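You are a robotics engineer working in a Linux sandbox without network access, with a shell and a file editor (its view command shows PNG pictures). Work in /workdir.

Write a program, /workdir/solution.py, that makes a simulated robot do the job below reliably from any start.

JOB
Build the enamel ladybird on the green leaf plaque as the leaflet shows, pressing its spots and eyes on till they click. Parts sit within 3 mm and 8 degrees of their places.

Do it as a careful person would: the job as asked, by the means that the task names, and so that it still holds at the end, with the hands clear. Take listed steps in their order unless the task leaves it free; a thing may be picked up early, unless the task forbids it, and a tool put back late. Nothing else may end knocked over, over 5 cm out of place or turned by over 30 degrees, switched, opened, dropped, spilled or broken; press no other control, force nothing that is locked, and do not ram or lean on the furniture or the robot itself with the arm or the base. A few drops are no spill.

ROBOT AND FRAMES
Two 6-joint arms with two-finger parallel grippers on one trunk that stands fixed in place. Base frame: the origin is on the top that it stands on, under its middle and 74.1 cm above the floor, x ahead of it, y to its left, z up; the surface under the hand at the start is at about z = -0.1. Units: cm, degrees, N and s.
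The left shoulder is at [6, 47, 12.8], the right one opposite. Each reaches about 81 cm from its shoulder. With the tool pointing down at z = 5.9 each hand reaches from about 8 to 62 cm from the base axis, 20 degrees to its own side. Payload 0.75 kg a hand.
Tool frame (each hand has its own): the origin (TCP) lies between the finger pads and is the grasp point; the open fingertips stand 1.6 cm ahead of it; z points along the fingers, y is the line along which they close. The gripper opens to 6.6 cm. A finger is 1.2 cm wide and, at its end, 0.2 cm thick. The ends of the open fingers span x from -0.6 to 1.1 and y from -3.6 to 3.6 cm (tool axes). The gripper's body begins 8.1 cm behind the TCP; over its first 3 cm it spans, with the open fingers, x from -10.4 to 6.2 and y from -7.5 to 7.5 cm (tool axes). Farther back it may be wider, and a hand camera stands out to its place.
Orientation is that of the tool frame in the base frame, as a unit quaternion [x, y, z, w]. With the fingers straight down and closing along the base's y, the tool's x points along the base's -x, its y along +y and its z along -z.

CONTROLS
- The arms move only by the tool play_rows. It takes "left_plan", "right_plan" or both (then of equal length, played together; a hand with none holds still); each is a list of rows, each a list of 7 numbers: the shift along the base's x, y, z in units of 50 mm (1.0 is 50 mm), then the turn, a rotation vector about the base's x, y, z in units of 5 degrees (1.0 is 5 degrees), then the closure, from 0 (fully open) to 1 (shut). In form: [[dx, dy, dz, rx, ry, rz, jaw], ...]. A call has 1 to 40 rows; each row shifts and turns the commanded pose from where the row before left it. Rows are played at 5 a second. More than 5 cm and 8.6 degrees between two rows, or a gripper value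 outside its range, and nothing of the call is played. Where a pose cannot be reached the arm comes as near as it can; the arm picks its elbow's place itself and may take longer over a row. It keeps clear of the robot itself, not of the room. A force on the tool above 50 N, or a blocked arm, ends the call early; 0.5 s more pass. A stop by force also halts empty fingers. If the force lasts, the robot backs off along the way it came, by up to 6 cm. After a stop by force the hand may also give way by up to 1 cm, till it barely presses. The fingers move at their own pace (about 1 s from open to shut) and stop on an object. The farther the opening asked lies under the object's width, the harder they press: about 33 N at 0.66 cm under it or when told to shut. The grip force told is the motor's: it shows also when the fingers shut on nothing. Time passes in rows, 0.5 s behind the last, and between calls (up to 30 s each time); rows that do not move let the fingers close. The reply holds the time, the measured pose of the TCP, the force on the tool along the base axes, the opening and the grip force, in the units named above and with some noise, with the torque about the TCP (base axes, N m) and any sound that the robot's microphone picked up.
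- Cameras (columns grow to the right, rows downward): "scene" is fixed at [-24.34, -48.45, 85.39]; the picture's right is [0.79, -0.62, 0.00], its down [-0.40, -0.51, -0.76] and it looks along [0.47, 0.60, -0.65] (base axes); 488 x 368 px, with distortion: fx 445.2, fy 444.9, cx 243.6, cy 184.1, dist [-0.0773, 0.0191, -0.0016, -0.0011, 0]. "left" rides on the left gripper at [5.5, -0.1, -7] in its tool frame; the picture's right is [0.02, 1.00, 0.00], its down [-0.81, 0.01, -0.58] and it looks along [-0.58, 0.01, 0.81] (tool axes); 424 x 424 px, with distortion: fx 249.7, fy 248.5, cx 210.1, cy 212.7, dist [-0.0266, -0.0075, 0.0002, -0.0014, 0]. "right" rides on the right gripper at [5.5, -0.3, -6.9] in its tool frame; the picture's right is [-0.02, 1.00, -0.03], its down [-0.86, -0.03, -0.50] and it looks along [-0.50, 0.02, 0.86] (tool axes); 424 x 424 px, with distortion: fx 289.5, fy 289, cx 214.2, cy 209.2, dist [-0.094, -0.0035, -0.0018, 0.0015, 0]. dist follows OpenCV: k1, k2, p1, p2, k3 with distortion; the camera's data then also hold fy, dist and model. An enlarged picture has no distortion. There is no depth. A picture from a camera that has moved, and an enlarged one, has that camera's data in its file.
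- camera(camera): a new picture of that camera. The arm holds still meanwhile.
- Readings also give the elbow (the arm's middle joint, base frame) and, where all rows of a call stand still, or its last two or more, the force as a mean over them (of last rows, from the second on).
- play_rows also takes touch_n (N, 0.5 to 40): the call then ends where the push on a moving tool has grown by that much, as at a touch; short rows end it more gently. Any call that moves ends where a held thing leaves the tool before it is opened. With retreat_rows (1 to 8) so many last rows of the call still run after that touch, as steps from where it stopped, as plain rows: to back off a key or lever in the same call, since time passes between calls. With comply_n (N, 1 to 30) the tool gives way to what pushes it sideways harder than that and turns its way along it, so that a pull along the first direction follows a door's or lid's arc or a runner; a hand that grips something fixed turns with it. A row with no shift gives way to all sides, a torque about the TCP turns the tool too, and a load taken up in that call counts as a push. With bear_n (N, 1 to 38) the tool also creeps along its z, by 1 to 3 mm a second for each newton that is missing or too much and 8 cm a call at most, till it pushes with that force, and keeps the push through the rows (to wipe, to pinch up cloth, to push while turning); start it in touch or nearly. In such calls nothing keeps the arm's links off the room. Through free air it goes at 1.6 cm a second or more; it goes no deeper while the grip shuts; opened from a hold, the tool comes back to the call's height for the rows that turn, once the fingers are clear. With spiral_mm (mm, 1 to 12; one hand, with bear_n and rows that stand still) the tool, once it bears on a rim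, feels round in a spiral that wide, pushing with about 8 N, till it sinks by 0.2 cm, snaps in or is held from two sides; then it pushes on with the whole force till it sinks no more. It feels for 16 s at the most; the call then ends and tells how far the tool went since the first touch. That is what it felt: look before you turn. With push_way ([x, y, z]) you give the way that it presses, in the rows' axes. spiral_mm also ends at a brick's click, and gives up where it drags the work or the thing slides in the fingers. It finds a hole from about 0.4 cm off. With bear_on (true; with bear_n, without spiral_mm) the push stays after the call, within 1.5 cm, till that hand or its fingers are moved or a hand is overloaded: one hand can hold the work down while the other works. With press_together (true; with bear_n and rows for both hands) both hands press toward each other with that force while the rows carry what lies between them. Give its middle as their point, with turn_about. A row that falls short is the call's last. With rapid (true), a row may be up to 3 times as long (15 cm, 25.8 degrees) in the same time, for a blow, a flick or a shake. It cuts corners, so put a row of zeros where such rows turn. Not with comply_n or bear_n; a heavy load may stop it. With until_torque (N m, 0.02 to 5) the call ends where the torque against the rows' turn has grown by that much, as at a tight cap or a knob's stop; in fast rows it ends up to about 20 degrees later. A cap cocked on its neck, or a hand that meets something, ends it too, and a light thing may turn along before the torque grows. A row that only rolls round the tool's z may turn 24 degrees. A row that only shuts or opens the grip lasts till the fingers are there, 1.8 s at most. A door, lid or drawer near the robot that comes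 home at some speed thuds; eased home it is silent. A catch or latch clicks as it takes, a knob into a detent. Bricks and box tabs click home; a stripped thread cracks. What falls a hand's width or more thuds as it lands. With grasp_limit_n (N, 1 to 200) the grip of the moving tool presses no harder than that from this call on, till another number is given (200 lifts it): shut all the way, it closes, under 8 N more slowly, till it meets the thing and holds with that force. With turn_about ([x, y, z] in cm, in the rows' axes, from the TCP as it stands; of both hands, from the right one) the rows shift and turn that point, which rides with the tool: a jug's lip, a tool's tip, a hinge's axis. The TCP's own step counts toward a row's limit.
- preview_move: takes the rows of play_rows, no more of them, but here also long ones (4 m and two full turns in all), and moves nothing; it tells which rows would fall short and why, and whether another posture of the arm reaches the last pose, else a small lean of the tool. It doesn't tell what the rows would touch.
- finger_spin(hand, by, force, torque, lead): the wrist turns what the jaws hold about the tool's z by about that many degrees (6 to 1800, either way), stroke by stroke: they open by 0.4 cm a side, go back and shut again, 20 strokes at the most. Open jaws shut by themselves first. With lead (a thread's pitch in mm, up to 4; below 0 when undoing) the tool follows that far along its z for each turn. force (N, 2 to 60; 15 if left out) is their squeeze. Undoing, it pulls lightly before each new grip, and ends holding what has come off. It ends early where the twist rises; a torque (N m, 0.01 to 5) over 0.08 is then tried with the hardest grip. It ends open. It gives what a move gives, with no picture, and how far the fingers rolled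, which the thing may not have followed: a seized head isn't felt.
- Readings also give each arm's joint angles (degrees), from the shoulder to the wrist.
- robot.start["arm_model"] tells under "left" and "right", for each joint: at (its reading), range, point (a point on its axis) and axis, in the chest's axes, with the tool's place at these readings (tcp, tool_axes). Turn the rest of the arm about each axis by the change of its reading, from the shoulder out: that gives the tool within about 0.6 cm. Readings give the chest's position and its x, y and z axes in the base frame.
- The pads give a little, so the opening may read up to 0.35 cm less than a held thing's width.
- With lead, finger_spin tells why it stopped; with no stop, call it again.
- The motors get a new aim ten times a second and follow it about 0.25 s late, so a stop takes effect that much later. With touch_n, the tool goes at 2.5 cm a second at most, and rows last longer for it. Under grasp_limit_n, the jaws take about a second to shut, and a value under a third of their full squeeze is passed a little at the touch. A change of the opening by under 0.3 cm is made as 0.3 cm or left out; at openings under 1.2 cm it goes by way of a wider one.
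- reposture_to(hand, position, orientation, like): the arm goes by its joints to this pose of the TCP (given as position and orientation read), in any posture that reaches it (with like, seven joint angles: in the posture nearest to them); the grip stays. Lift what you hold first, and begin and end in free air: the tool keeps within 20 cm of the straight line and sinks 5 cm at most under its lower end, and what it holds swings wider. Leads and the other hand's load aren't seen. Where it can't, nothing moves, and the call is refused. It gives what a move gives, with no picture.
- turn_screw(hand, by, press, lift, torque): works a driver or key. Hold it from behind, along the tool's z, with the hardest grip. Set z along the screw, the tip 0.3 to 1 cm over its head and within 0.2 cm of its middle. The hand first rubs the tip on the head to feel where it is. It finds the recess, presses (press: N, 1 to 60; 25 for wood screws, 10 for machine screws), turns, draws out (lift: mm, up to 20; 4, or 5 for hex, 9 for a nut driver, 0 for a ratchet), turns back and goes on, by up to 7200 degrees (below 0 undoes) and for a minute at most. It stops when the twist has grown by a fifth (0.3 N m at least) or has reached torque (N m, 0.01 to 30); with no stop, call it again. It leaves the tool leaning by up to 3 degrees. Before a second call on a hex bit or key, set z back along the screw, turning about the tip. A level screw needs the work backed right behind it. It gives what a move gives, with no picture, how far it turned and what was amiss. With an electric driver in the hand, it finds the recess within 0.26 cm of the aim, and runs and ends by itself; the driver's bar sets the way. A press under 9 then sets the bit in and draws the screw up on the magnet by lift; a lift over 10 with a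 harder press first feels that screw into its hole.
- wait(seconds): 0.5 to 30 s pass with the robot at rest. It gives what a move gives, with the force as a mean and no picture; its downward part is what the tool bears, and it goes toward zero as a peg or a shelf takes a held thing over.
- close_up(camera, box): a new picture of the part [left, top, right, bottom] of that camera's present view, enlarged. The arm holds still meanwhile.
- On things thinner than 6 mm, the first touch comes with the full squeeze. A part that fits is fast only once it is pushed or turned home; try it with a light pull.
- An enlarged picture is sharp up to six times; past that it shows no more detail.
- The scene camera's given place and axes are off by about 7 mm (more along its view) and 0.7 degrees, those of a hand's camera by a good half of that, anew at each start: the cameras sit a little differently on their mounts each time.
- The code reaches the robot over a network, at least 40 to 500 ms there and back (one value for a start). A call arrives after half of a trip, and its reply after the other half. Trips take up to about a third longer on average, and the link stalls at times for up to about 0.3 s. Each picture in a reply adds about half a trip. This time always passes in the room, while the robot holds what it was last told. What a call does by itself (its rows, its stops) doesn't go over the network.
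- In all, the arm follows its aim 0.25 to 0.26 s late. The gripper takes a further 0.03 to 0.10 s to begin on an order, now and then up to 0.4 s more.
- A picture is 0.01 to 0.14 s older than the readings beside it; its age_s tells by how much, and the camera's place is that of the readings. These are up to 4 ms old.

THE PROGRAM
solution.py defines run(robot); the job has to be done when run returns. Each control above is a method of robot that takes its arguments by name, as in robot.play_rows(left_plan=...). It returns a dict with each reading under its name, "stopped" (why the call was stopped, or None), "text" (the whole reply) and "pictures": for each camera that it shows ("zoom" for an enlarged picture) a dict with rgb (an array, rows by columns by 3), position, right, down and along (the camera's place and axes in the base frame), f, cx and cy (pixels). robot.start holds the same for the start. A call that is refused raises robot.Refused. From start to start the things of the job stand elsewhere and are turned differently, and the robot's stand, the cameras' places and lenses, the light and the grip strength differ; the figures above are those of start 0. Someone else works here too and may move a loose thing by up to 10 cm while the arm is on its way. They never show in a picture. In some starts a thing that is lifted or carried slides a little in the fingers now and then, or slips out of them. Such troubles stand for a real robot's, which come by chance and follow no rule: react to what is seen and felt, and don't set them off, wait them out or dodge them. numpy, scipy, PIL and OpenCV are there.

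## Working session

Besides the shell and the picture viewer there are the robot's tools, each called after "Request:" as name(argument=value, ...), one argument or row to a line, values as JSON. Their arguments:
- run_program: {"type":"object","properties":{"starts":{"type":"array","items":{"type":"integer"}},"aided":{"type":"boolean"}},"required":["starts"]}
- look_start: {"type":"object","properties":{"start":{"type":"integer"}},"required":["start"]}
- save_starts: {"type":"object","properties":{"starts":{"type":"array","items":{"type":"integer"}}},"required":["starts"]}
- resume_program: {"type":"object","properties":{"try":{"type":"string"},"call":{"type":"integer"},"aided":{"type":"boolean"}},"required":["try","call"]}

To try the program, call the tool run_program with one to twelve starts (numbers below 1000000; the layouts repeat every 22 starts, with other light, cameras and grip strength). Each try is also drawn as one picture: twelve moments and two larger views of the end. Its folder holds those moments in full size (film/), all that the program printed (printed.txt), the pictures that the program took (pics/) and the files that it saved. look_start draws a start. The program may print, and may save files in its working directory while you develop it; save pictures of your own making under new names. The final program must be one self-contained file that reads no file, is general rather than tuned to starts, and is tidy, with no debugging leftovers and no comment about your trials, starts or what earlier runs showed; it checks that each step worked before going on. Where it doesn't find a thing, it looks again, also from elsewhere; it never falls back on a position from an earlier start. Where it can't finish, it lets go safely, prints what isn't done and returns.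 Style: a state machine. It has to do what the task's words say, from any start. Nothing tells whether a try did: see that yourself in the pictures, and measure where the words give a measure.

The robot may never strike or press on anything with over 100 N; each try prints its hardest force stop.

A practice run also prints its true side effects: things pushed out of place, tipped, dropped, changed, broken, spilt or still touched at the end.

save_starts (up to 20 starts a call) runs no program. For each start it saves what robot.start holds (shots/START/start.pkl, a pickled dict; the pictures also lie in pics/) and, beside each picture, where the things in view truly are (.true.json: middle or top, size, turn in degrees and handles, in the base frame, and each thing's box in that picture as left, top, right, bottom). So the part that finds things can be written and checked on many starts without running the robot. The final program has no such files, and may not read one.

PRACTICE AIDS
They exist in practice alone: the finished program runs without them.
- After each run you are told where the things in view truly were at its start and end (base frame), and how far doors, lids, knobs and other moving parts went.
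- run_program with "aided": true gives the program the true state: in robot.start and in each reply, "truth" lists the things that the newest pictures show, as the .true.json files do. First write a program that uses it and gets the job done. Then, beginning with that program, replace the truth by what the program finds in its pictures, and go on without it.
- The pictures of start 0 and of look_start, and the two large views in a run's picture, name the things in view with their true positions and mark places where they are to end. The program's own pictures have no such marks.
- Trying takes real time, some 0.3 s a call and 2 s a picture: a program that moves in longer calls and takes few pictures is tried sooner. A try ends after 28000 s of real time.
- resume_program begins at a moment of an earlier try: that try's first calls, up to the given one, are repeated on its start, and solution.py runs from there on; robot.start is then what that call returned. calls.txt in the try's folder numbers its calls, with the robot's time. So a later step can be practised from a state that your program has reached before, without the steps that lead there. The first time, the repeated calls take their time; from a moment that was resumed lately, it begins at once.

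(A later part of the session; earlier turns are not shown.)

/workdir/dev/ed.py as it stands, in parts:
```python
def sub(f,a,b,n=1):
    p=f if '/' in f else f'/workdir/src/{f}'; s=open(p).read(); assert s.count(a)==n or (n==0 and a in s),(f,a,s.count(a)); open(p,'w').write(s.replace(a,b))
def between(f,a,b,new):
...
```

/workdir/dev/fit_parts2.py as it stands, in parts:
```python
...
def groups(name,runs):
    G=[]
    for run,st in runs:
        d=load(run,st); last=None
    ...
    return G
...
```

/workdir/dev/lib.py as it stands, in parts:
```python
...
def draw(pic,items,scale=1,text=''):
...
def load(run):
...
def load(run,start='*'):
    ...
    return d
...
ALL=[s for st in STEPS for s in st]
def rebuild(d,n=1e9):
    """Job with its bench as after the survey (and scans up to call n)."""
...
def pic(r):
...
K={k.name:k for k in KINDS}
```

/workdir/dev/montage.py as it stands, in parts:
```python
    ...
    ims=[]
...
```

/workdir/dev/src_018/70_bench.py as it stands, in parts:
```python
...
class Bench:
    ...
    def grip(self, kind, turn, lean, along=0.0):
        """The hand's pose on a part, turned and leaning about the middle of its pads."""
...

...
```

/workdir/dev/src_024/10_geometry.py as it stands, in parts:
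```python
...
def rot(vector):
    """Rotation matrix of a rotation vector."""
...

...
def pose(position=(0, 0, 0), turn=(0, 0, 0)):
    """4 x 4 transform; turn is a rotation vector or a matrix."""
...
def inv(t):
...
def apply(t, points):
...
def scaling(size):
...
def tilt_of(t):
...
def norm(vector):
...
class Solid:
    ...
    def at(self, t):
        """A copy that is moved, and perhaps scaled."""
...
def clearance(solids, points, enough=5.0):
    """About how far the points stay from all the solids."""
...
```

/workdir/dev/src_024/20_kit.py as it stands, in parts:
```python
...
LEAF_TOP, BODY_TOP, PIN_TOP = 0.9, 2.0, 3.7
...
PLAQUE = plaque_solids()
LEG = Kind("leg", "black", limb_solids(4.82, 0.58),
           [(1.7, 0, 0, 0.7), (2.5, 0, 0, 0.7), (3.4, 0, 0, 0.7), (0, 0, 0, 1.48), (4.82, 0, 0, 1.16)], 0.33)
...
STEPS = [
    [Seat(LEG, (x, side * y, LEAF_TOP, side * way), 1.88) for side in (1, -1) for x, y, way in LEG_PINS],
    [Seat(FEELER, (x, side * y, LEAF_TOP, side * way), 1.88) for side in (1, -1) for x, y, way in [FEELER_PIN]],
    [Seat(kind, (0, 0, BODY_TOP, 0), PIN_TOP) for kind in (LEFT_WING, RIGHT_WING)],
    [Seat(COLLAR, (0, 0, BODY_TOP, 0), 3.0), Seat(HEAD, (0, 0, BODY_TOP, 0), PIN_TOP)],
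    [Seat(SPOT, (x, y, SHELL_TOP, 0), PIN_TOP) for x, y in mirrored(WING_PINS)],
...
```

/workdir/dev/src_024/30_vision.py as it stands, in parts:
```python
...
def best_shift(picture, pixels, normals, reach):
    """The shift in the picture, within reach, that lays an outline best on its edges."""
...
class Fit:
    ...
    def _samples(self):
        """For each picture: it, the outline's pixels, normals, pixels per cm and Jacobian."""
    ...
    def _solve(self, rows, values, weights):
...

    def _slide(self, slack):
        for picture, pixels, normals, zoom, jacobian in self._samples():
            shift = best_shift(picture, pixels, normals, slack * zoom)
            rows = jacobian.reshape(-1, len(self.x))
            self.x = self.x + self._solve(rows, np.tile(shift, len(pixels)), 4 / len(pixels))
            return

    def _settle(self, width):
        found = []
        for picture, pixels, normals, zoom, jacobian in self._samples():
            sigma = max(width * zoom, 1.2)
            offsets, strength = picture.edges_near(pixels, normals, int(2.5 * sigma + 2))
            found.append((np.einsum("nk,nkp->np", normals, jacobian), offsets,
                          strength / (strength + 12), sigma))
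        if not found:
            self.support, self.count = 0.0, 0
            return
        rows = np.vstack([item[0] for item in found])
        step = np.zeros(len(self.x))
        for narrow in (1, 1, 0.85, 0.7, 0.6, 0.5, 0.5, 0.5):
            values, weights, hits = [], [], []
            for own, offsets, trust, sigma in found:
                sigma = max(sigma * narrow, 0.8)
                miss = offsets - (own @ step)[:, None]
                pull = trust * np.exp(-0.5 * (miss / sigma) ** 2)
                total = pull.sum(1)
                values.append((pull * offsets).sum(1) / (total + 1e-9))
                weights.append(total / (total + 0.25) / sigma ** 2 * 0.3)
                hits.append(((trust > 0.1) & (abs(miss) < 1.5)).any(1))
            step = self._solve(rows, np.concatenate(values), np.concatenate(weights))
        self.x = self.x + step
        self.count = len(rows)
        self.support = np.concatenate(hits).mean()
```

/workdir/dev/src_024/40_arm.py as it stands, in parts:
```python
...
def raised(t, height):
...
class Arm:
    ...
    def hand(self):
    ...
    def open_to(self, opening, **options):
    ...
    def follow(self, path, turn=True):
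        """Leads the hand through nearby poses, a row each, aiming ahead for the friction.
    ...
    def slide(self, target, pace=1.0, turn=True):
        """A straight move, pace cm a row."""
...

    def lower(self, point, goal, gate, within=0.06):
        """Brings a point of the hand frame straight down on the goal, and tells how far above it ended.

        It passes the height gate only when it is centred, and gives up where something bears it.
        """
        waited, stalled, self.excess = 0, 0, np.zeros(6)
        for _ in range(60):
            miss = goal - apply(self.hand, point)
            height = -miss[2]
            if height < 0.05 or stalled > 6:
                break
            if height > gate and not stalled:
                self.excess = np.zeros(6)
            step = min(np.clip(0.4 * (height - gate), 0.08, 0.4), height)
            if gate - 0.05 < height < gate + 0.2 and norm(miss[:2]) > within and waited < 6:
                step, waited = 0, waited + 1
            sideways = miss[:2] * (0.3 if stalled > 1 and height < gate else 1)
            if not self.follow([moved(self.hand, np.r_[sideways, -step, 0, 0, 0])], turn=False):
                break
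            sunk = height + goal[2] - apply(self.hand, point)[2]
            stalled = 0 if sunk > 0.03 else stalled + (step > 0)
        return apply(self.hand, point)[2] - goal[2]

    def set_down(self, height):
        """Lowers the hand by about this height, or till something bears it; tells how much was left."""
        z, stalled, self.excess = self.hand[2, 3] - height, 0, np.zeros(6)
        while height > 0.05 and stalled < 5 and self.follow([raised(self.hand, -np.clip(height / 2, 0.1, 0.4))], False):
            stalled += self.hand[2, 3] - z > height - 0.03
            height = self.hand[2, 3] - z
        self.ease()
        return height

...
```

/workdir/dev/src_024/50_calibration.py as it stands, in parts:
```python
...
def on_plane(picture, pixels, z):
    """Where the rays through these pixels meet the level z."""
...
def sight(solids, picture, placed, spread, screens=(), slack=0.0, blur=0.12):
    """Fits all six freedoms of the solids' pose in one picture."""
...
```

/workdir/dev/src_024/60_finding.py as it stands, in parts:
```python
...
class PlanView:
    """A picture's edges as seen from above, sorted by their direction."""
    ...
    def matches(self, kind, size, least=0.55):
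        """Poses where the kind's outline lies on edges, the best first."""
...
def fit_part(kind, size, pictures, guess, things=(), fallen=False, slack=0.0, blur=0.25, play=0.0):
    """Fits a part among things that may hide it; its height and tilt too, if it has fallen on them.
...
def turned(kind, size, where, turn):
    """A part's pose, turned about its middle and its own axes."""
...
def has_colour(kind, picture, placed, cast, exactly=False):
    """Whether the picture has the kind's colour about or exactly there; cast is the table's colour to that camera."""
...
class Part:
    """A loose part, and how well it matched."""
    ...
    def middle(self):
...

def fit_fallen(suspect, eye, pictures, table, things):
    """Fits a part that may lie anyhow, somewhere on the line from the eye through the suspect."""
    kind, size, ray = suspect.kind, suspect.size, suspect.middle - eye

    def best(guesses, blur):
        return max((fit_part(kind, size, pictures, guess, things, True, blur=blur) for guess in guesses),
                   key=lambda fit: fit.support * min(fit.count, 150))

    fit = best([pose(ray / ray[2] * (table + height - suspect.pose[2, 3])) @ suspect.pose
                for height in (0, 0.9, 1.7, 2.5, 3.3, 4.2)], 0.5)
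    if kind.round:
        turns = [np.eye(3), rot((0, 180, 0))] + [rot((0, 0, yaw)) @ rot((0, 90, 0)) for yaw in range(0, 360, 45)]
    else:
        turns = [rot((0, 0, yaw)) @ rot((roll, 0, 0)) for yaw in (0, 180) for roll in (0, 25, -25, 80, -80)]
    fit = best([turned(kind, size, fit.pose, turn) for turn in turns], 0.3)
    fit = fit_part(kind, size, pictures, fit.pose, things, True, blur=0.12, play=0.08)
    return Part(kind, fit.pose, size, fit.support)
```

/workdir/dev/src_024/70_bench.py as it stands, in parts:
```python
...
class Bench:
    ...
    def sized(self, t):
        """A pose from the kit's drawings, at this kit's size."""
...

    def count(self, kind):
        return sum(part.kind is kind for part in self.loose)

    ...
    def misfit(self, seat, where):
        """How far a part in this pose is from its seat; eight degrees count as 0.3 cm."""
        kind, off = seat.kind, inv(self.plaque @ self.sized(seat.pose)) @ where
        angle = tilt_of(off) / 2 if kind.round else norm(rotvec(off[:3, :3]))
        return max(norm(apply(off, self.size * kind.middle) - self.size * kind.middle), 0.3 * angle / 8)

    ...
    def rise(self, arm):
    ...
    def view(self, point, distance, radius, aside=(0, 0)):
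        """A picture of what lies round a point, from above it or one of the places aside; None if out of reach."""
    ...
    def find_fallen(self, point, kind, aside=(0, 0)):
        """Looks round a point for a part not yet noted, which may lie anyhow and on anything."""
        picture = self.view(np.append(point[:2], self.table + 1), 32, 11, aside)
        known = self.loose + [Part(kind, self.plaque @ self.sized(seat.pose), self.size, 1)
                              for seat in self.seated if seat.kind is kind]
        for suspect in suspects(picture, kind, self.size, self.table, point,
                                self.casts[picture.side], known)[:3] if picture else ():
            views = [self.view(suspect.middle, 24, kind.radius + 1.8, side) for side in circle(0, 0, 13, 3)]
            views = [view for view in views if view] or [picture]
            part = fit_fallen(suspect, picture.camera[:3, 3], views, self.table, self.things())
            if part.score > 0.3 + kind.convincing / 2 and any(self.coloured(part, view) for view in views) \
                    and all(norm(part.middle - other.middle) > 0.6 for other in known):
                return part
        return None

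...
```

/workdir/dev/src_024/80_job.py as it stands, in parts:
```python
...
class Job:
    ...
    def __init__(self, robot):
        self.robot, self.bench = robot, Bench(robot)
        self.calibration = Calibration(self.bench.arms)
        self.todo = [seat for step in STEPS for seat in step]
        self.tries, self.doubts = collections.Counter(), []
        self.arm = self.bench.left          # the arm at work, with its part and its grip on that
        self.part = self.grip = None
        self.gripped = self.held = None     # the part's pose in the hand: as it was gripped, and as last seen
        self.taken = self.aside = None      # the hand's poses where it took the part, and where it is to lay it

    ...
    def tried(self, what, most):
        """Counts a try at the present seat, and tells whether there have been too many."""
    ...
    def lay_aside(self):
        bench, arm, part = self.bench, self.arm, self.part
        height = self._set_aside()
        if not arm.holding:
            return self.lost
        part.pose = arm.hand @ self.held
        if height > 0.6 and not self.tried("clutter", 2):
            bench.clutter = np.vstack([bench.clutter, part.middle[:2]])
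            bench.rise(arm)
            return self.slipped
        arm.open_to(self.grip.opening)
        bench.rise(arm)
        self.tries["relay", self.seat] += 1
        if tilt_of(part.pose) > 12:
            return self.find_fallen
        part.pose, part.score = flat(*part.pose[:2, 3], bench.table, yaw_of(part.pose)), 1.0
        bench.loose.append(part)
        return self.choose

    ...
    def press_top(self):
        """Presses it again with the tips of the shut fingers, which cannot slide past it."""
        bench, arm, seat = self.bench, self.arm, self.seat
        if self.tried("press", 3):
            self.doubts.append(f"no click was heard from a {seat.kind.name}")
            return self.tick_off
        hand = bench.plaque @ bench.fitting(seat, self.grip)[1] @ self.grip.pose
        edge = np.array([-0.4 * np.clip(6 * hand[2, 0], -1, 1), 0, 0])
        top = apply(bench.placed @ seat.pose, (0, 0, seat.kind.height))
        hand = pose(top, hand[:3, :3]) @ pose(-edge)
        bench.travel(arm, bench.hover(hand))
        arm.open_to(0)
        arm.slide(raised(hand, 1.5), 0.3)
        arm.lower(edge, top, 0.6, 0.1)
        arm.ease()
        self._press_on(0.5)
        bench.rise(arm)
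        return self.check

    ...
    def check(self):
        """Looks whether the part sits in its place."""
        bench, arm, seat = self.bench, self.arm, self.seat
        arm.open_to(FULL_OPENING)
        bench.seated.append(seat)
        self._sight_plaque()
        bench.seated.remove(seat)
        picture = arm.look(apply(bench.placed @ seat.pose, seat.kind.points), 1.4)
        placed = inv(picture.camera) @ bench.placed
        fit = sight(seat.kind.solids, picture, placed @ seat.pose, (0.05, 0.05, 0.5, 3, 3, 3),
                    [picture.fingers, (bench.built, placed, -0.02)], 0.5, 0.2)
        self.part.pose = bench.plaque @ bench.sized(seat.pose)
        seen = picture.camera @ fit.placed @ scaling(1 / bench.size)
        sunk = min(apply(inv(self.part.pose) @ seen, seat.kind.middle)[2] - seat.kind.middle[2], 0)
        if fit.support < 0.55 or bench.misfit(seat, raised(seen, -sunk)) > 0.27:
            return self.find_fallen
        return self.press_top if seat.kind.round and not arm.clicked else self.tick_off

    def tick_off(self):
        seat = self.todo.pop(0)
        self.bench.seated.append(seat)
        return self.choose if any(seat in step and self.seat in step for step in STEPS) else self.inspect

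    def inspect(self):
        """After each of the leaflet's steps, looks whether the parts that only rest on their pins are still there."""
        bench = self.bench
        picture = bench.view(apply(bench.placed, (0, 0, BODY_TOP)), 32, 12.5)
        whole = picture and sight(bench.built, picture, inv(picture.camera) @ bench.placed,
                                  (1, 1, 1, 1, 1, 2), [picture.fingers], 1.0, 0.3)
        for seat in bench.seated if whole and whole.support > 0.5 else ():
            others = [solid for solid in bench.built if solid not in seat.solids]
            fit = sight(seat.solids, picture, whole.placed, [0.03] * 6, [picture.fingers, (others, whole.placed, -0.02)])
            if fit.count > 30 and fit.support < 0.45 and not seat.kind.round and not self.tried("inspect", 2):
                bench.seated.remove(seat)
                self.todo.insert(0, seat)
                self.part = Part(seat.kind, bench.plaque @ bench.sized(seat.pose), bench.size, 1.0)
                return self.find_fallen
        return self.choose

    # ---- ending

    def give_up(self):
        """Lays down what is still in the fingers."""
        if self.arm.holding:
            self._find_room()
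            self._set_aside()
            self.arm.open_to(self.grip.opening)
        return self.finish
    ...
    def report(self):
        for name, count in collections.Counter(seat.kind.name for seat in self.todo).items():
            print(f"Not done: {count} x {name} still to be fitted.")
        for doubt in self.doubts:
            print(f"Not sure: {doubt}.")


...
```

```bash
cd /workdir/dev && cat > /tmp/e1.py <<'EOF'
from ed import *
# 1
between('80_job.py','    def inspect(self):','    # ---- ending','''    def inspect(self):
        """After each of the leaflet's steps, looks whether the parts that only rest on their pins are still there.

        One of an earlier step is not fitted anew, since others lie over its seat by now.
        """
        bench = self.bench
        picture = bench.view(apply(bench.placed, (0, 0, BODY_TOP)), 32, 12.5)
        whole = picture and sight(bench.built, picture, inv(picture.camera) @ bench.placed,
                                  (1, 1, 1, 1, 1, 2), [picture.fingers], 1.0, 0.3)
        for seat in bench.seated if whole and whole.support > 0.5 else ():
            others = [solid for solid in bench.built if solid not in seat.solids]
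            fit = sight(seat.solids, picture, whole.placed, [0.03] * 6, [picture.fingers, (others, whole.placed, -0.02)])
            if fit.count < 30 or fit.support > 0.45 or seat.kind.round:
                continue
            if in_one_step(seat, bench.seated[-1]) and not self.tried("inspect", 2):
                bench.seated.remove(seat)
                self.todo.insert(0, seat)
                self.part = bench.part_in(seat)
                return self.find_fallen
            self.doubts.add(f"a {seat.kind.name} does not seem to be in its place")
        return self.choose

''')
sub('80_job.py','return self.choose if any(seat in step and self.seat in step for step in STEPS) else self.inspect','return self.choose if in_one_step(seat, self.seat) else self.inspect')
sub('80_job.py','self.tries, self.doubts = collections.Counter(), []','self.tries, self.doubts = collections.Counter(), set()')
sub('80_job.py','self.doubts.append(','self.doubts.add(')
sub('80_job.py','for doubt in self.doubts:','for doubt in sorted(self.doubts):')
open('/workdir/src/20_kit.py','a').write('''

def in_one_step(seat, other):
    return any(seat in step and other in step for step in STEPS)
''')
sub('70_bench.py','''    def count(self, kind):''','''    def part_in(self, seat):
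        """A part as it lies in this seat."""
        return Part(seat.kind, self.plaque @ self.sized(seat.pose), self.size, 1.0)

    def count(self, kind):''')
sub('70_bench.py','''[Part(kind, self.plaque @ self.sized(seat.pose), self.size, 1)
                              for seat in self.seated if seat.kind is kind]''','[self.part_in(seat) for seat in self.seated if seat.kind is kind]')
sub('70_bench.py','inv(self.plaque @ self.sized(seat.pose)) @ where','inv(self.part_in(seat).pose) @ where')
sub('80_job.py','self.part.pose = bench.plaque @ bench.sized(seat.pose)','self.part = bench.part_in(seat)')
sub('40_arm.py','step = min(np.clip(0.4 * (height - gate), 0.08, 0.4), height)','step = min(np.clip(0.4 * (height - gate), 0.08, 0.12 if stalled else 0.4), height)')
sub('40_arm.py','''        while height > 0.05 and stalled < 5 and self.follow([raised(self.hand, -np.clip(height / 2, 0.1, 0.4))], False):
            stalled += self.hand[2, 3] - z > height - 0.03
''','''        while height > 0.05 and stalled < 5:
            if not self.follow([raised(self.hand, -np.clip(height / 2, 0.1, 0.15 if stalled else 0.4))], turn=False):
                break
            stalled += self.hand[2, 3] - z > height - 0.03
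''')
# 2
sub('80_job.py','''        arm.open_to(self.grip.opening)
        bench.rise(arm)
        self.tries["relay", self.seat] += 1
        if tilt_of(part.pose) > 12:
            return self.find_fallen
''','''        arm.open_to(self.grip.opening)
        self.tries["relay", self.seat] += 1
        if tilt_of(part.pose) > 12:
            arm.draw_back()
            return self.find_fallen
        bench.rise(arm)
''')
sub('40_arm.py','''    def lower(self, point''','''    def draw_back(self):
        """Draws leaning fingers out from under what they have let go."""
        self.slide(pose(self.hand[:3, 2] * [2.5, 2.5, 1.5]) @ self.hand, 0.3, turn=False)

    def lower(self, point''')
# 3, 4
between('60_finding.py','def fit_fallen(',None,'''def fit_fallen(suspect, eye, pictures, table, things):
    """Fits a part that may lie anyhow, somewhere on the line from the eye through the suspect."""
    kind, size, ray = suspect.kind, suspect.size, suspect.middle - eye

    def best(guesses, count, **options):
        fits = [fit_part(kind, size, pictures, guess, things, True, **options) for guess in guesses]
        return sorted(fits, key=lambda fit: -fit.support * min(fit.count, 150))[:count]

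    if kind.round:
        turns = [np.eye(3), rot((0, 180, 0))] + [rot((0, 0, yaw)) @ rot((0, 90, 0)) for yaw in range(0, 360, 45)]
    else:
        length = rot((0, 0, kind.pinches[0][2]))[:, 0]
        turns = [rot((0, 0, yaw)) @ rot(roll * length) for yaw in (0, 180) for roll in (0, 25, -25, 80, -80)]
    heights = [pose(ray / ray[2] * (table + height - suspect.pose[2, 3])) @ suspect.pose
               for height in (0, 0.9, 1.7, 2.5, 3.3, 4.2)]
    guesses = heights + [best(heights, 1, blur=0.5)[0].pose]
    fits = best([turned(kind, size, guess, turn) for guess in guesses for turn in turns], 5, blur=0.35)
    fit = best([fit.pose for fit in fits], 1, blur=0.15, play=0.08)[0]
    return Part(kind, fit.pose, size, fit.support * min(fit.count / 100, 1))
''')
sub('70_bench.py','''                    and all(norm(part.middle - other.middle) > 0.6 for other in known):''','''                    and all(norm(part.middle - other.middle) > 0.6 for other in known) \\
                    and clearance(self.fixed, part.middle[None]) > 0:''')
EOF
python3 /tmp/e1.py 2>&1 || PYTHONPATH=. python3 /tmp/e1.py; time python3 t16.py 24 > /tmp/t16.txt; wc -l /tmp/t16.txt
```

```text
Traceback (most recent call last):
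  File "/tmp/e1.py", line 1, in <module>
    from ed import *
ModuleNotFoundError: No module named 'ed'
226 /tmp/t16.txt
real	7m37.470s
user	7m36.936s
sys	0m0.362s
```

```bash
cd /workdir/dev && python3 - <<'EOF'
import re,numpy as np
n=0;ok=0
for l in open('/tmp/t16.txt'):
    m=re.match(r"(\d+) (\d+) (\d+) (.*?) \[('.*?')\] ([\d.]+) ([\d.]+) \[(.*?)\] (\d+) (\[.*\]) (\[[\d, ]+\])$",l.strip())
    run,st,k,kind,sides,s0,s1,mid,tilt,T,col=m.groups(); mid=np.array(mid.split(),float); T=eval(T); s0=float(s0); s1=float(s1); tilt=int(tilt)
    thr=.3+{'spot':.5,'leg':.7,'feeler':.7}.get(kind,.8)/2
    d=min([(np.linalg.norm(np.array(c)-mid),t) for c,t in T],default=(9,0))
    good=d[0]<.8 and min(abs(d[1]-tilt),abs(180-d[1]-tilt) if kind not in('spot','eye') else 99)<15
    n+=1
    if good and s1>thr: ok+=1; continue
    if d[0]>2 and s1<thr and s0<thr: continue
    print(st,k,kind,s0,s1,mid,tilt,round(d[0],1),d[1],col)
print(n,ok)
EOF
```

```text
132 419 spot 0.98 0.97 [35.4 24.5  1.6] 180 9 0 [1, 1, 1]
132 462 spot 0.96 0.97 [14.  11.9  0.6] 90 9 0 [1, 1, 1]
132 593 spot 0.93 0.94 [19.9  4.8  0.5] 0 9 0 [1, 1, 1]
132 709 spot 0.93 0.95 [25.7  9.8  1.7] 80 9 0 [1, 1, 1]
132 831 eye 0.99 1.0 [30.5 38.9  0.4] 0 9 0 [1, 1, 1]
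132 953 eye 0.96 0.97 [33.5 16.5  3.5] 89 9 0 [1, 1, 0]
133 708 spot 0.96 0.96 [29.8 19.3  3.2] 133 2.7 0 [1, 1, 1]
133 742 spot 0.98 0.98 [31.3 22.9  3.2] 133 9 0 [1, 1, 1]
133 786 spot 0.93 0.95 [13.  12.5 -0.2] 0 9 0 [1, 1, 1]
133 892 eye 0.99 1.0 [40.3 23.7  0.5] 0 9 0 [1, 1, 1]
133 1104 eye 0.5 0.9 [39.5 17.1  1.8] 132 9 0 [1, 0, 1]
133 1113 eye 0.64 0.78 [39.5 17.2  1.9] 132 9 0 [1, 1, 1]
133 1149 eye 0.73 0.5 [55.1 28.5  1.3] 62 9 0 [0, 0, 0]
133 1239 eye 0.87 0.44 [54.9  9.9  3. ] 121 9 0 [1, 1, 0]
135 201 leg 0.69 0.55 [37.9 14.   0.1] 21 9 0 [0, 0, 0]
135 787 leg 0.73 0.68 [30.7 18.5  0.3] 4 2.5 152 [0, 0, 0]
135 1549 head 0.72 0.78 [37.5 12.   1.1] 6 9 0 [0, 1, 1]
136 605 leg 0.69 0.45 [29.6  3.3  1.1] 78 9 0 [0, 0, 0]
136 631 leg 0.77 0.4 [30.3  4.6  0.2] 81 9 0 [0, 0, 0]
136 639 leg 0.76 0.36 [30.4  4.6  0.3] 77 9 0 [0, 0, 0]
136 682 leg 0.4 0.5 [30.1 25.8 -0.1] 65 1.1 0 [0, 1, 1]
136 793 leg 0.43 0.42 [30.2  8.7 -0.5] 94 1.9 180 [0, 0, 0]
137 1347 collar 0.35 0.57 [21.3  1.1  0.9] 93 1.2 90 [0, 1, 0]
137 1367 collar 0.57 0.7 [22.1  2.5  0.8] 91 1.5 90 [1, 1, 1]
139 396 spot 0.96 0.96 [34.2 19.8  3.6] 0 9 0 [1, 1, 0]
139 746 spot 0.94 0.95 [19.7  3.6  0.4] 133 9 0 [1, 1, 1]
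139 793 spot 0.95 0.96 [16.7 -0.7  0.2] 0 9 0 [1, 1, 1]
139 905 eye 0.99 0.99 [35.7 29.6  1.1] 0 9 0 [1, 1, 1]
139 1080 eye 0.98 0.98 [38.4 12.   1.1] 0 9 0 [1, 1, 1]
141 192 leg 0.84 0.84 [30.6 20.7  0.5] 0 0.9 0 [1, 1, 1]
141 317 leg 0.83 0.85 [34.8 10.1  1. ] 26 0.9 27 [1, 1, 1]
141 439 leg 0.88 0.88 [32.2 17.1  0.6] 1 0.9 0 [1, 1, 1]
141 557 feeler 0.88 0.91 [36.1 23.5 -0.3] 89 0.9 90 [1, 1, 1]
141 606 feeler 0.86 0.87 [13.5 11.5 -0.4] 1 9 0 [1, 1, 1]
141 744 left wing case 0.99 0.99 [18.8  5.6  0.9] 10 9 0 [1, 1, 1]
141 880 right wing case 0.97 0.97 [24.9  8.3  3.4] 0 9 0 [1, 1, 1]
141 1001 collar 0.84 0.84 [35.9 12.1  1.5] 24 9 0 [1, 1, 1]
141 1155 head 0.96 0.96 [31.1  7.8  2.5] 1 9 0 [1, 1, 1]
143 1809 collar 0.57 0.7 [41.4 10.5 -1.1] 111 9 0 [0, 0, 0]
226 109
```

```bash
cd /workdir/dev && cat > t18.py <<'EOF'
from lib import *
ims=[]
for run,st,n in [map(int,a.split(',')) for a in sys.argv[1:]]:
    d=load(run,st); r=[r for r in d['log'] if 'fallen' in r and r['fallen']['ns'][0]==n][0]
    F=r['fallen']; P=[pic(q) for q in d['log'] if q['n'] in F['ns']]; kind=K[F['kind']]
    things=[s.at(r['plaque']@scaling(r['size'])) for s in PLAQUE+[x for i in r['seated'] for x in ALL[i].solids]]
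    t=time.time(); p=fit_fallen(Part(kind,F['suspect'],r['size'],1),F['eye'],P,r['table'],things); print(p.score,p.middle,tilt_of(p.pose),time.time()-t,F['truth'])
    row=[draw(q,[(kind.solids,inv(q.camera)@F['suspect']@scaling(r['size'])),(kind.solids,inv(q.camera)@p.placed)],1,f'{n} {p.score:.2f}') for q in P]
    ims.append(np.hstack((row*3)[:3]))
cv2.imwrite('/workdir/view/m.png',np.vstack(ims))
EOF
python3 t18.py 24,137,1347 24,137,1367 24,143,1809
```

```text
0.5703971119133574 [21.274  1.114  0.862] 93.23412181352282 1.9749255180358887 [([20.7, 2.1, 0.9], 90)]
0.701627486437613 [22.085  2.497  0.755] 91.38973351771007 2.029752254486084 [([20.7, 2.1, 0.9], 90)]
0.702247191011236 [41.38  10.481 -1.117] 111.22078748971441 3.310891628265381 []
```

View /workdir/view/m.png

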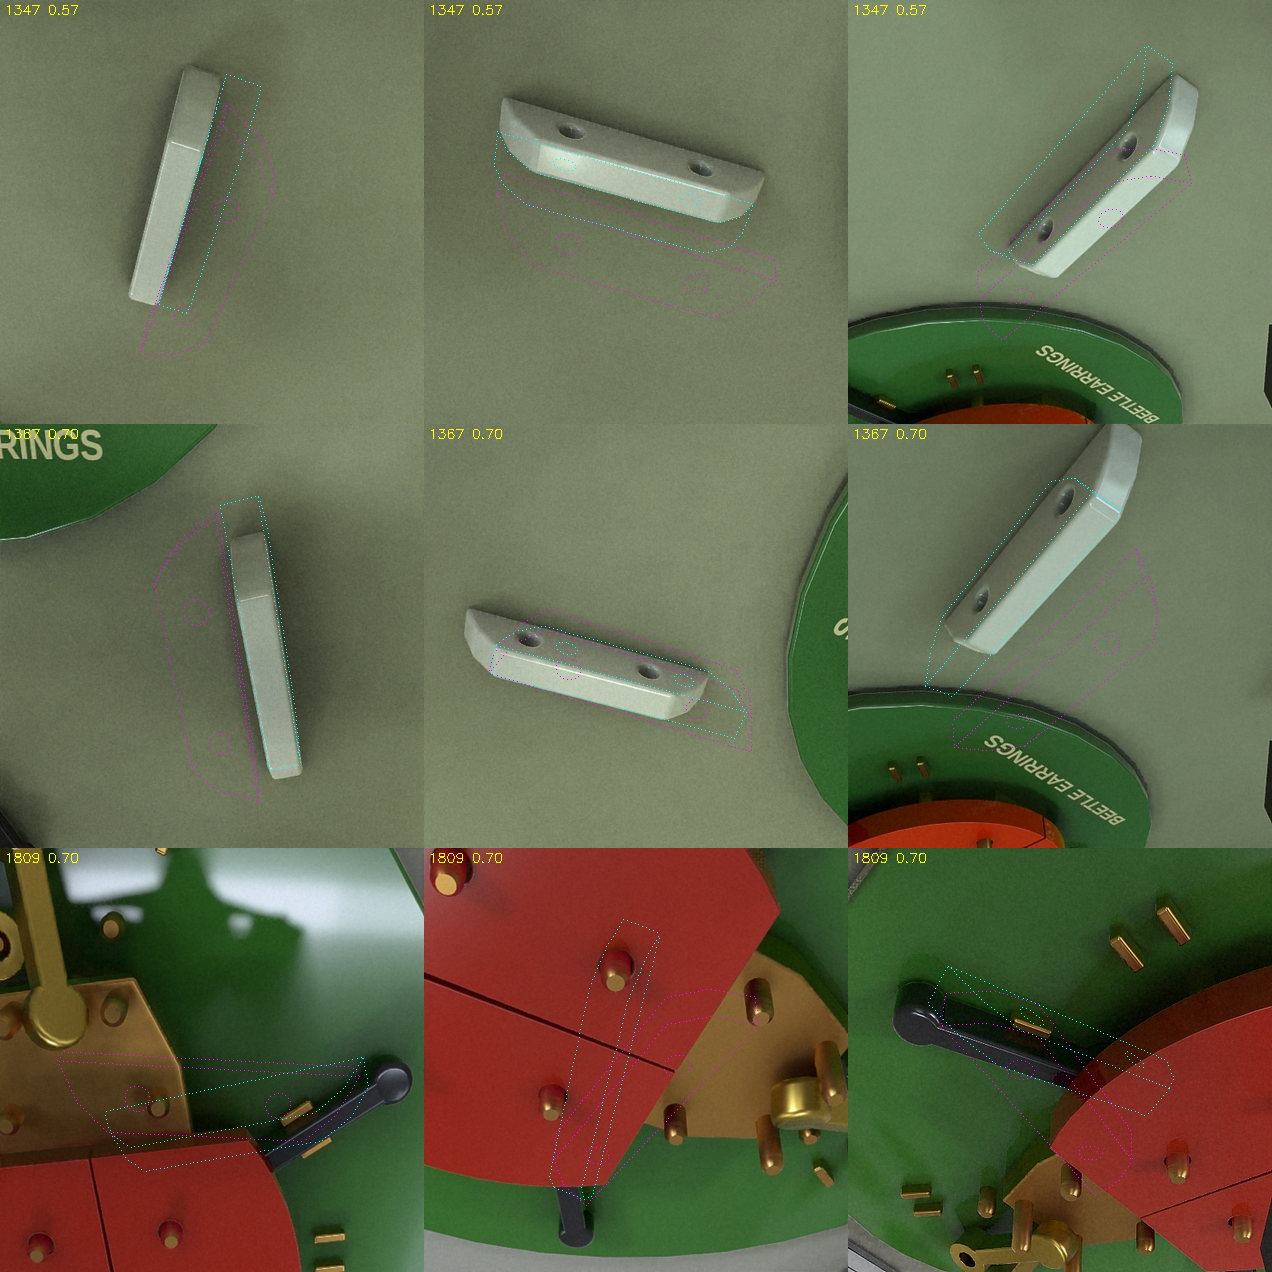

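```bash
cd /workdir/dev && cat > /tmp/e2.py <<'EOF'
from ed import *
between('30_vision.py','    def _slide(self, slack):','    def _settle','''    def _slide(self, slack):
        rows, shifts = [], []
        for picture, pixels, normals, zoom, jacobian in self._samples():
            rows += list(jacobian)
            shifts += [best_shift(picture, pixels, normals, slack * zoom)] * len(pixels)
        if rows:
            self.x = self.x + self._solve(np.vstack(rows), np.concatenate(shifts), 4 / len(rows))

''')
sub('60_finding.py','''    fit = best([fit.pose for fit in fits], 1''','''    fits += best([fit.pose for fit in fits], 3, blur=0.35, slack=1.8)
    fit = best([fit.pose for fit in fits], 1''')
sub('70_bench.py','and clearance(self.fixed, part.middle[None]) > 0:','and part.middle[2] > self.table and clearance(self.things(), part.middle[None]) > -0.2:')
EOF
PYTHONPATH=. python3 /tmp/e2.py; python3 t18.py 24,137,1347 24,137,1367 24,143,1809;  python3 t18.py 24,133,1149 24,133,1239 24,133,1104; sed -n '/DROP/,$p' ../runs/024_start136/trace.txt | awk '/\[598\]/,/\[985\]/' | cut -c1-220 | head -90
```

```text
0.8943089430894309 [20.967  2.144  0.831] 88.45605271928557 2.2066051959991455 [([20.7, 2.1, 0.9], 90)]
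0.9212007504690432 [20.967  2.124  0.735] 91.33558465697024 2.4508018493652344 [([20.7, 2.1, 0.9], 90)]
0.7242990654205608 [41.179 13.654  0.81 ] 96.31315903913003 3.8096961975097656 []
0.4982456140350877 [55.132 28.45   1.286] 61.6253139662895 1.9028904438018799 []
0.4470198675496689 [54.773  8.837  4.834] 103.01482828727163 2.2634212970733643 []
0.9086021505376344 [39.522 17.123  1.849] 131.50101959886032 2.5008630752563477 []
[598] 728s slipped (4, 'leg')
  jaws 0.00 -> 0.0 [0. 0. 0. 0. 0. 0.]
[599] 728s lost (4, 'leg')
[599] 728s find_fallen (4, 'leg')
  #605 fallen 0.68 0.69 [29.98  2.32 -0.74] tilt 66 truth [] 0s
  #613 fallen 0.65 0.55 [30.96  4.04 -0.35] tilt 77 truth [] 0s
  #621 fallen 0.62 0.40 [25.54  8.43 -0.49] tilt 69 truth [] 0s
  #631 fallen 0.66 0.77 [29.86  2.05 -0.99] tilt 53 truth [] 1s
  #639 fallen 0.63 0.76 [31.01  3.86 -0.81] tilt 116 truth [] 0s
  #647 fallen 0.55 0.35 [29.81  7.75  0.12] tilt 82 truth [([28.9, 9.7, 0.4], 180)] 1s
  #657 fallen 0.54 0.44 [34.27  9.33 -0.71] tilt 63 truth [] 1s
  #665 fallen 0.54 0.18 [47.68 15.62  0.01] tilt 24 truth [] 0s
  #672 fallen 0.53 0.41 [35.13 10.65 -0.43] tilt 91 truth [] 1s
  #682 fallen 0.63 0.40 [29.95 26.24  0.38] tilt 2 truth [([29.4, 25.1, 0.4], 0)] 1s
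  #688 fallen 0.56 0.58 [48.14 24.91 -0.21] tilt 111 truth [] 1s
  #694 fallen 0.56 0.00 [48.08 23.01 -0.24] tilt 92 truth [] 1s
  #703 fallen 0.51 0.37 [20.7  25.96 -0.66] tilt 82 truth [] 1s
  #710 fallen 0.51 0.31 [23.24 27.79 -0.43] tilt 82 truth [] 0s
  #717 fallen 0.50 0.32 [19.37 24.46 -0.26] tilt 103 truth [] 0s
  #725 fallen 0.55 0.38 [25.65  8.54 -0.38] tilt 82 truth [] 0s
  #733 fallen 0.52 0.30 [18.99 13.21 -0.38] tilt 87 truth [] 0s
  #740 fallen 0.52 0.15 [20.31  4.78 -0.05] tilt 14 truth [] 0s
  #751 fallen 0.68 0.34 [25.54  8.59 -0.44] tilt 86 truth [] 0s
  #759 fallen 0.62 0.62 [29.93  2.37 -0.65] tilt 114 truth [] 0s
  #767 fallen 0.60 0.54 [31.09  4.05 -0.4 ] tilt 90 truth [] 0s
  #777 fallen 0.66 0.48 [31.24  2.6  -0.37] tilt 89 truth [] 0s
  #785 fallen 0.63 0.36 [30.17  7.82 -0.21] tilt 90 truth [([28.9, 9.7, 0.4], 180)] 0s
  #793 fallen 0.57 0.43 [31.06  8.78 -0.63] tilt 81 truth [([28.9, 9.7, 0.4], 180)] 0s
[797] 1104s choose (4, 'leg')
   left [27.25 55.13 -0.53] yaw 3 grip 0 tilt 0 at [1.64 0.   0.32] skew 0 open 2.1 None
[798] 1104s pick (4, 'leg')
  #803 _sight_loose sup 0.88/202 x [-0.01  0.    0.02 -0.24]
  #806 _sight_loose sup 0.90/238 x [-0.02 -0.01  0.04 -0.19]
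  lower gate 1.00: 25@186 8@139 5@124 3@116 4@108 6@95 7@80 6@75 5@57 25@41 7@31 9@18 22@17 5@5 5@1 turned [-0.23  0.4  -0.06] stretch 24
  #821 _sight_loose sup 0.88/246 x [ 0.01  0.02  0.03 -0.07]
  jaws 0.00 -> 0.55 [ 0.07 -0.05 -0.01 -0.04 -0.36  0.14]
[824] 1121s fit (4, 'leg')
  #827 fitted sup 0.91/139 x [-0.02 -0.01 -0.01  0.1  -0.44 -0.15]
  #827 fitted sup 0.76/108 x [  0.26   0.04  -0.13   0.57 -16.8   -0.12]
  #828 _sight_plaque sup 0.87/488 x [ 0.02  0.03  0.04 -0.09]
  #831 fitted sup 0.87/136 x [-0.02 -0.02 -0.01  0.15  0.04 -0.12]
  #831 fitted sup 0.78/118 x [ 0.21  0.03 -0.22  0.12 -9.37 -0.3 ]
  #832 _sight_plaque sup 0.86/477 x [-0.01 -0.02  0.06 -0.07]
  lower gate 0.79: 5@167 17@124 5@106 8@90 8@90 7@90 6@90 5@90 11@90 9@91 8@91 11@89 11@87 12@85 11@84 3@84 2@81 turned [-0.06  0.06  0.02] stretch 42
[850] 1146s fit (4, 'leg')
  #853 fitted sup 0.90/138 x [-0.02 -0.01 -0.01  0.08 -0.7  -0.08]
  #853 fitted sup 0.78/114 x [  0.23   0.05  -0.07   0.21 -17.37  -0.01]
  #854 _sight_plaque sup 0.82/530 x [0.   0.01 0.04 0.14]
  #857 fitted sup 0.86/137 x [-0.02 -0.01 -0.02  0.13 -0.13 -0.15]
  #857 fitted sup 0.76/112 x [  0.23   0.04  -0.05   0.32 -18.17  -0.1 ]
  #858 _sight_plaque sup 0.85/472 x [ 0.   -0.    0.05 -0.13]
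  lower gate 0.82: 19@164 30@120 10@96 10@92 4@94 11@91 5@92 5@90 7@89 4@91 5@90 10@88 7@89 15@87 4@84 5@82 12@81 12@81 11@80 11@78 7@76 6@74 turned [-0.75 -0.37 -0.05] stretch 42
[881] 1172s slipped (4, 'leg')
  jaws 0.00 -> 0.55 [ 0.   -0.    0.01 -0.01 -0.    0.  ]
[882] 1173s lay_aside (4, 'leg')
[899] 1188s choose (4, 'leg')
   left [14.13 11.12 -0.49] yaw -30 grip 0 tilt 0 at [1.64 0.   0.32] skew 0 open 2.1 None
[899] 1188s pick (4, 'leg')
  #903 _sight_loose sup 0.86/201 x [ 0.04  0.    0.01 -0.04]
  #906 _sight_loose sup 0.89/238 x [-0.05 -0.01  0.05 -0.23]
  lower gate 1.00: 12@184 4@136 8@101 21@62 3@35 13@29 6@18 4@5 3@-7 turned [-0.06  0.01 -0.03] stretch 37
  #915 _sight_loose sup 0.87/247 x [0.03 0.02 0.02 0.04]
  jaws 0.00 -> 0.55 [ 0.01  0.1  -0.06  0.03 -0.07 -0.08]
[918] 1200s fit (4, 'leg')
  #921 fitted sup 0.88/129 x [ 0.07 -0.01 -0.01  0.06 -0.32 -0.13]
  #921 fitted sup 0.60/100 x [  0.23   0.02   0.31   0.13 -18.64  -0.12]
  #922 _sight_plaque sup 0.84/516 x [-0.   -0.02  0.04  0.06]
  #925 fitted sup 0.94/130 x [ 0.07 -0.01 -0.    0.1  -0.07 -0.12]
  #925 fitted sup 0.76/101 x [  0.33   0.04   0.01   0.35 -19.62  -0.1 ]
  #926 _sight_plaque sup 0.83/464 x [-0.01  0.02  0.06 -0.07]
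  lower gate 0.64: 17@134 27@85 11@71 7@72 10@72 4@74 11@72 6@73 12@71 7@71 8@72 15@70 17@69 16@69 4@69 8@52 8@52 3@53 2@52 2@46 2@38 1@28 2@20 2@15 6@6 8@5 turned [-0.32 -0.22 -0.63] stretch 42
[951] 1231s release (4, 'leg')
  jaws 1.37 -> 1.36 [ 0.01 -0.05 -0.01 -0.07 -0.04 -0.01]
[954] 1234s check (4, 'leg')
  #957 _sight_plaque sup 0.71/711 x [ 0.02 -0.02  0.03  0.19]
  #958 check sup 0.75/173 x [-0.03  0.   -0.36 -0.89  0.26  0.12]
[957] 1236s tick_off (4, 'leg')
[957] 1236s inspect (6, 'feeler')
  #960 inspect sup 0.87/938 x [ 0.   -0.01 -0.06 -0.23 -0.28 -0.05]
  #960 inspect1 sup 0.85/81 x [-0.    0.02 -0.   -0.    0.    0.  ]
  #960 inspect1 sup 0.84/63 x [-0.03 -0.03  0.01 -0.   -0.   -0.01]
  #960 inspect1 sup 0.73/62 x [ 0.    0.01 -0.   -0.    0.   -0.  ]
[959] 1238s choose (6, 'feeler')
   left [40.18 40.47 -0.53] yaw -4 grip 0 tilt 0 at [1.64 0.   0.32] skew 0 open 2.1 None
[959] 1238s pick (6, 'feeler')
  #963 _sight_loose sup 0.82/197 x [0.03 0.12 0.   0.78]
  #966 _sight_loose sup 0.92/236 x [-0.01  0.02  0.02  0.1 ]
  lower gate 1.00: 6@212 2@174 7@144 25@106 6@103 3@91 19@91 20@91 9@76 4@61 7@45 21@17 11@4 turned [0.02 0.69 0.63] stretch 36
  #979 _sight_loose sup 0.89/243 x [ 0.   -0.03  0.01  0.03]
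  jaws 0.00 -> 0.55 [0.02 0.01 0.01 0.04 0.27 0.08]
```

```bash
cd /workdir/dev && cat > t19.py <<'EOF'
from lib import *
d=load(24,136); ims=[]
R=[r for r in d['log'] if 598<r['n']<628 and r['tag']=='view']
for r in (R[0],R[10]):
    p=pic(r); print(r['n'],r['table'])
    job=rebuild(d,r['n']); b=job.bench; mid=on_plane(p,np.array([212.,212]),b.table+1)
    M=[(s,g,h) for h in (0,.9,1.4,2.8) for s,g in PlanView(p,b.table+h,mid,14).matches(LEG,b.size,.3)[:30]]
    M.sort(key=lambda m:-m[0])
    for s,g,h in M[:14]:
        q=Part(LEG,g,b.size,s); print(round(float(s),2),h,q.middle,has_colour(LEG,p,inv(p.camera)@q.placed,r['cast']),has_colour(LEG,p,inv(p.camera)@q.placed,r['cast'],True))
    ims.append(draw(p,[(LEG.solids,inv(p.camera)@g@scaling(b.size)) for s,g,h in M[:4]],1.5))
cv2.imwrite('/workdir/view/m.png',np.hstack(ims))
EOF
python3 t19.py
```

```text
Traceback (most recent call last):
  File "/workdir/dev/t19.py", line 4, in <module>
    for r in (R[0],R[10]):
                   ~^^^^
IndexError: list index out of range
```

View /workdir/view/m.png

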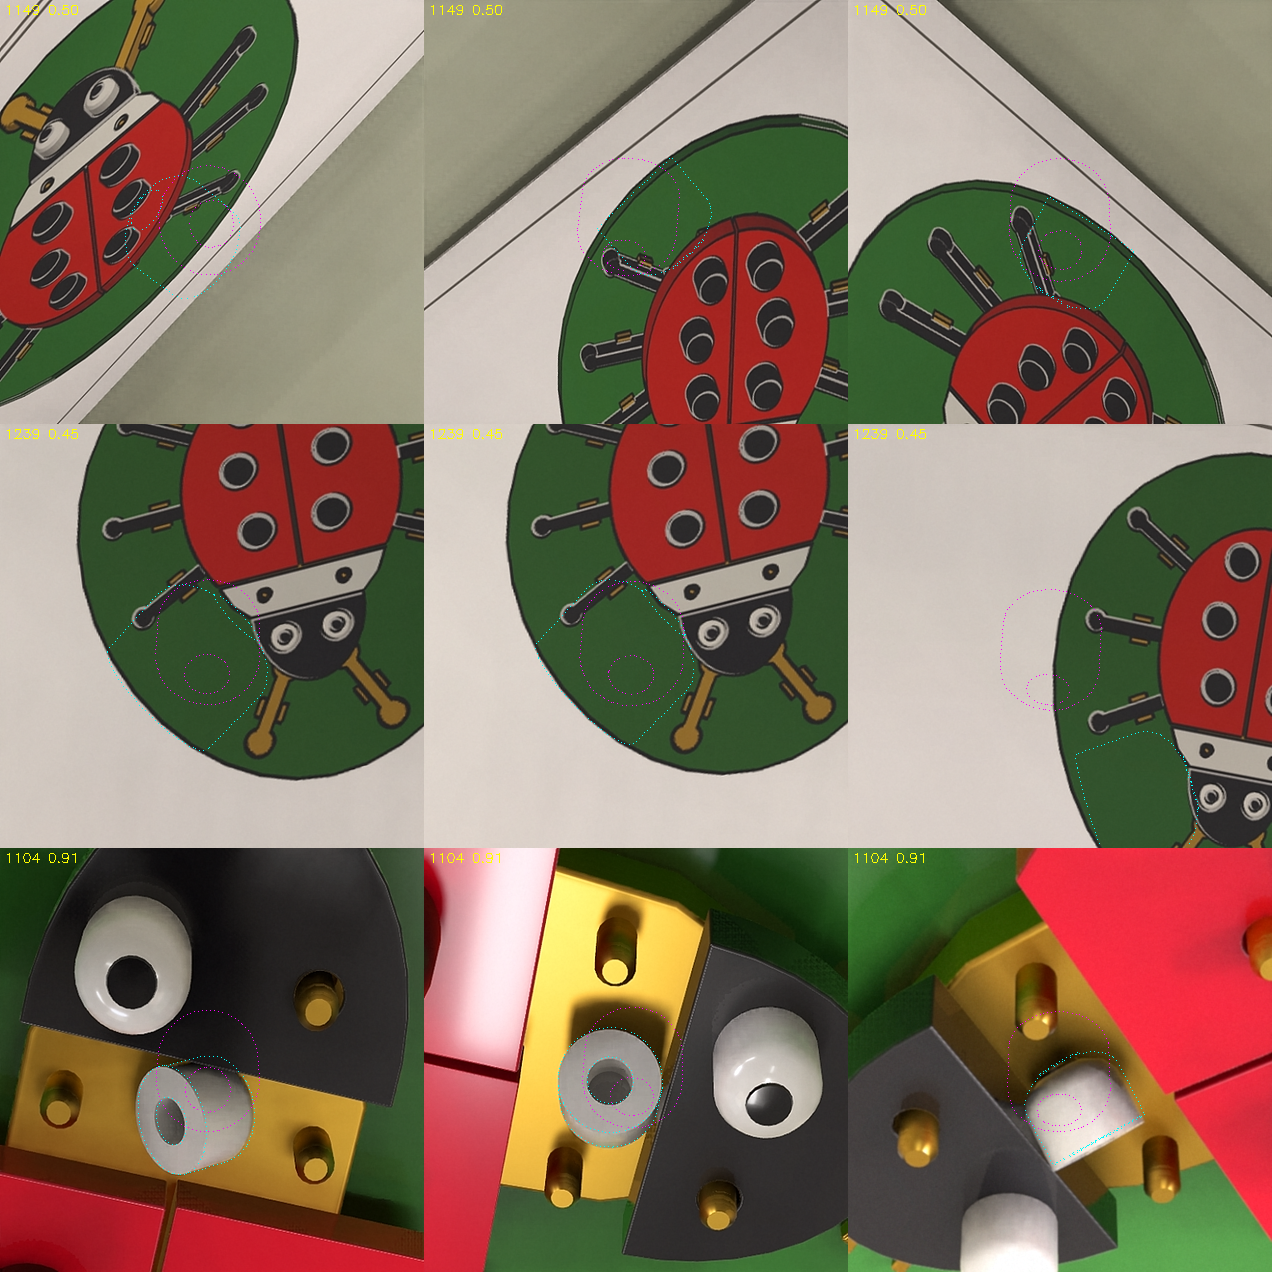

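```bash
cd /workdir/dev && sed -i 's/<628/<632/' t19.py && python3 t19.py
```

```text
603 -0.9662004563365728
0.82 0 [31.995 13.339 -0.49 ] True False
0.81 0.9 [31.795 13.339  0.41 ] True False
0.79 1.4 [31.795 13.339  0.91 ] True False
0.74 2.8 [31.795 13.139  2.31 ] True True
0.68 1.4 [29.595  3.139  0.91 ] True False
0.67 0.9 [29.595  2.939  0.41 ] True False
0.67 0 [29.595  2.739 -0.49 ] True False
0.67 2.8 [29.795  3.539  2.31 ] True False
0.64 0.9 [30.595  4.339  0.41 ] True False
0.64 1.4 [30.595  4.539  0.91 ] True False
0.64 0 [30.595  4.339 -0.49 ] True False
0.64 2.8 [28.195 15.139  2.31 ] False False
0.64 1.4 [30.195 15.939  0.91 ] False False
0.64 2.8 [30.395  4.539  2.31 ] True False
629 -0.9662004563365728
0.81 1.4 [28.804  9.933  0.91 ] False False
0.81 0 [29.004  9.133 -0.49 ] False False
0.8 0.9 [29.004  9.733  0.41 ] False False
0.78 2.8 [28.404 10.733  2.31 ] False False
0.75 2.8 [30.404  5.133  2.31 ] False False
0.73 1.4 [30.604  3.733  0.91 ] False False
0.71 0.9 [30.804  3.533  0.41 ] False False
0.71 1.4 [20.204 14.933  0.91 ] False False
0.7 0.9 [20.004 14.933  0.41 ] False False
0.69 0 [31.204  3.133 -0.49 ] False False
0.69 0 [20.004 14.533 -0.49 ] False False
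0.66 2.8 [20.404 15.333  2.31 ] False False
0.66 0 [32.204 13.133 -0.49 ] True True
0.66 1.4 [31.604 13.733  0.91 ] True True
```

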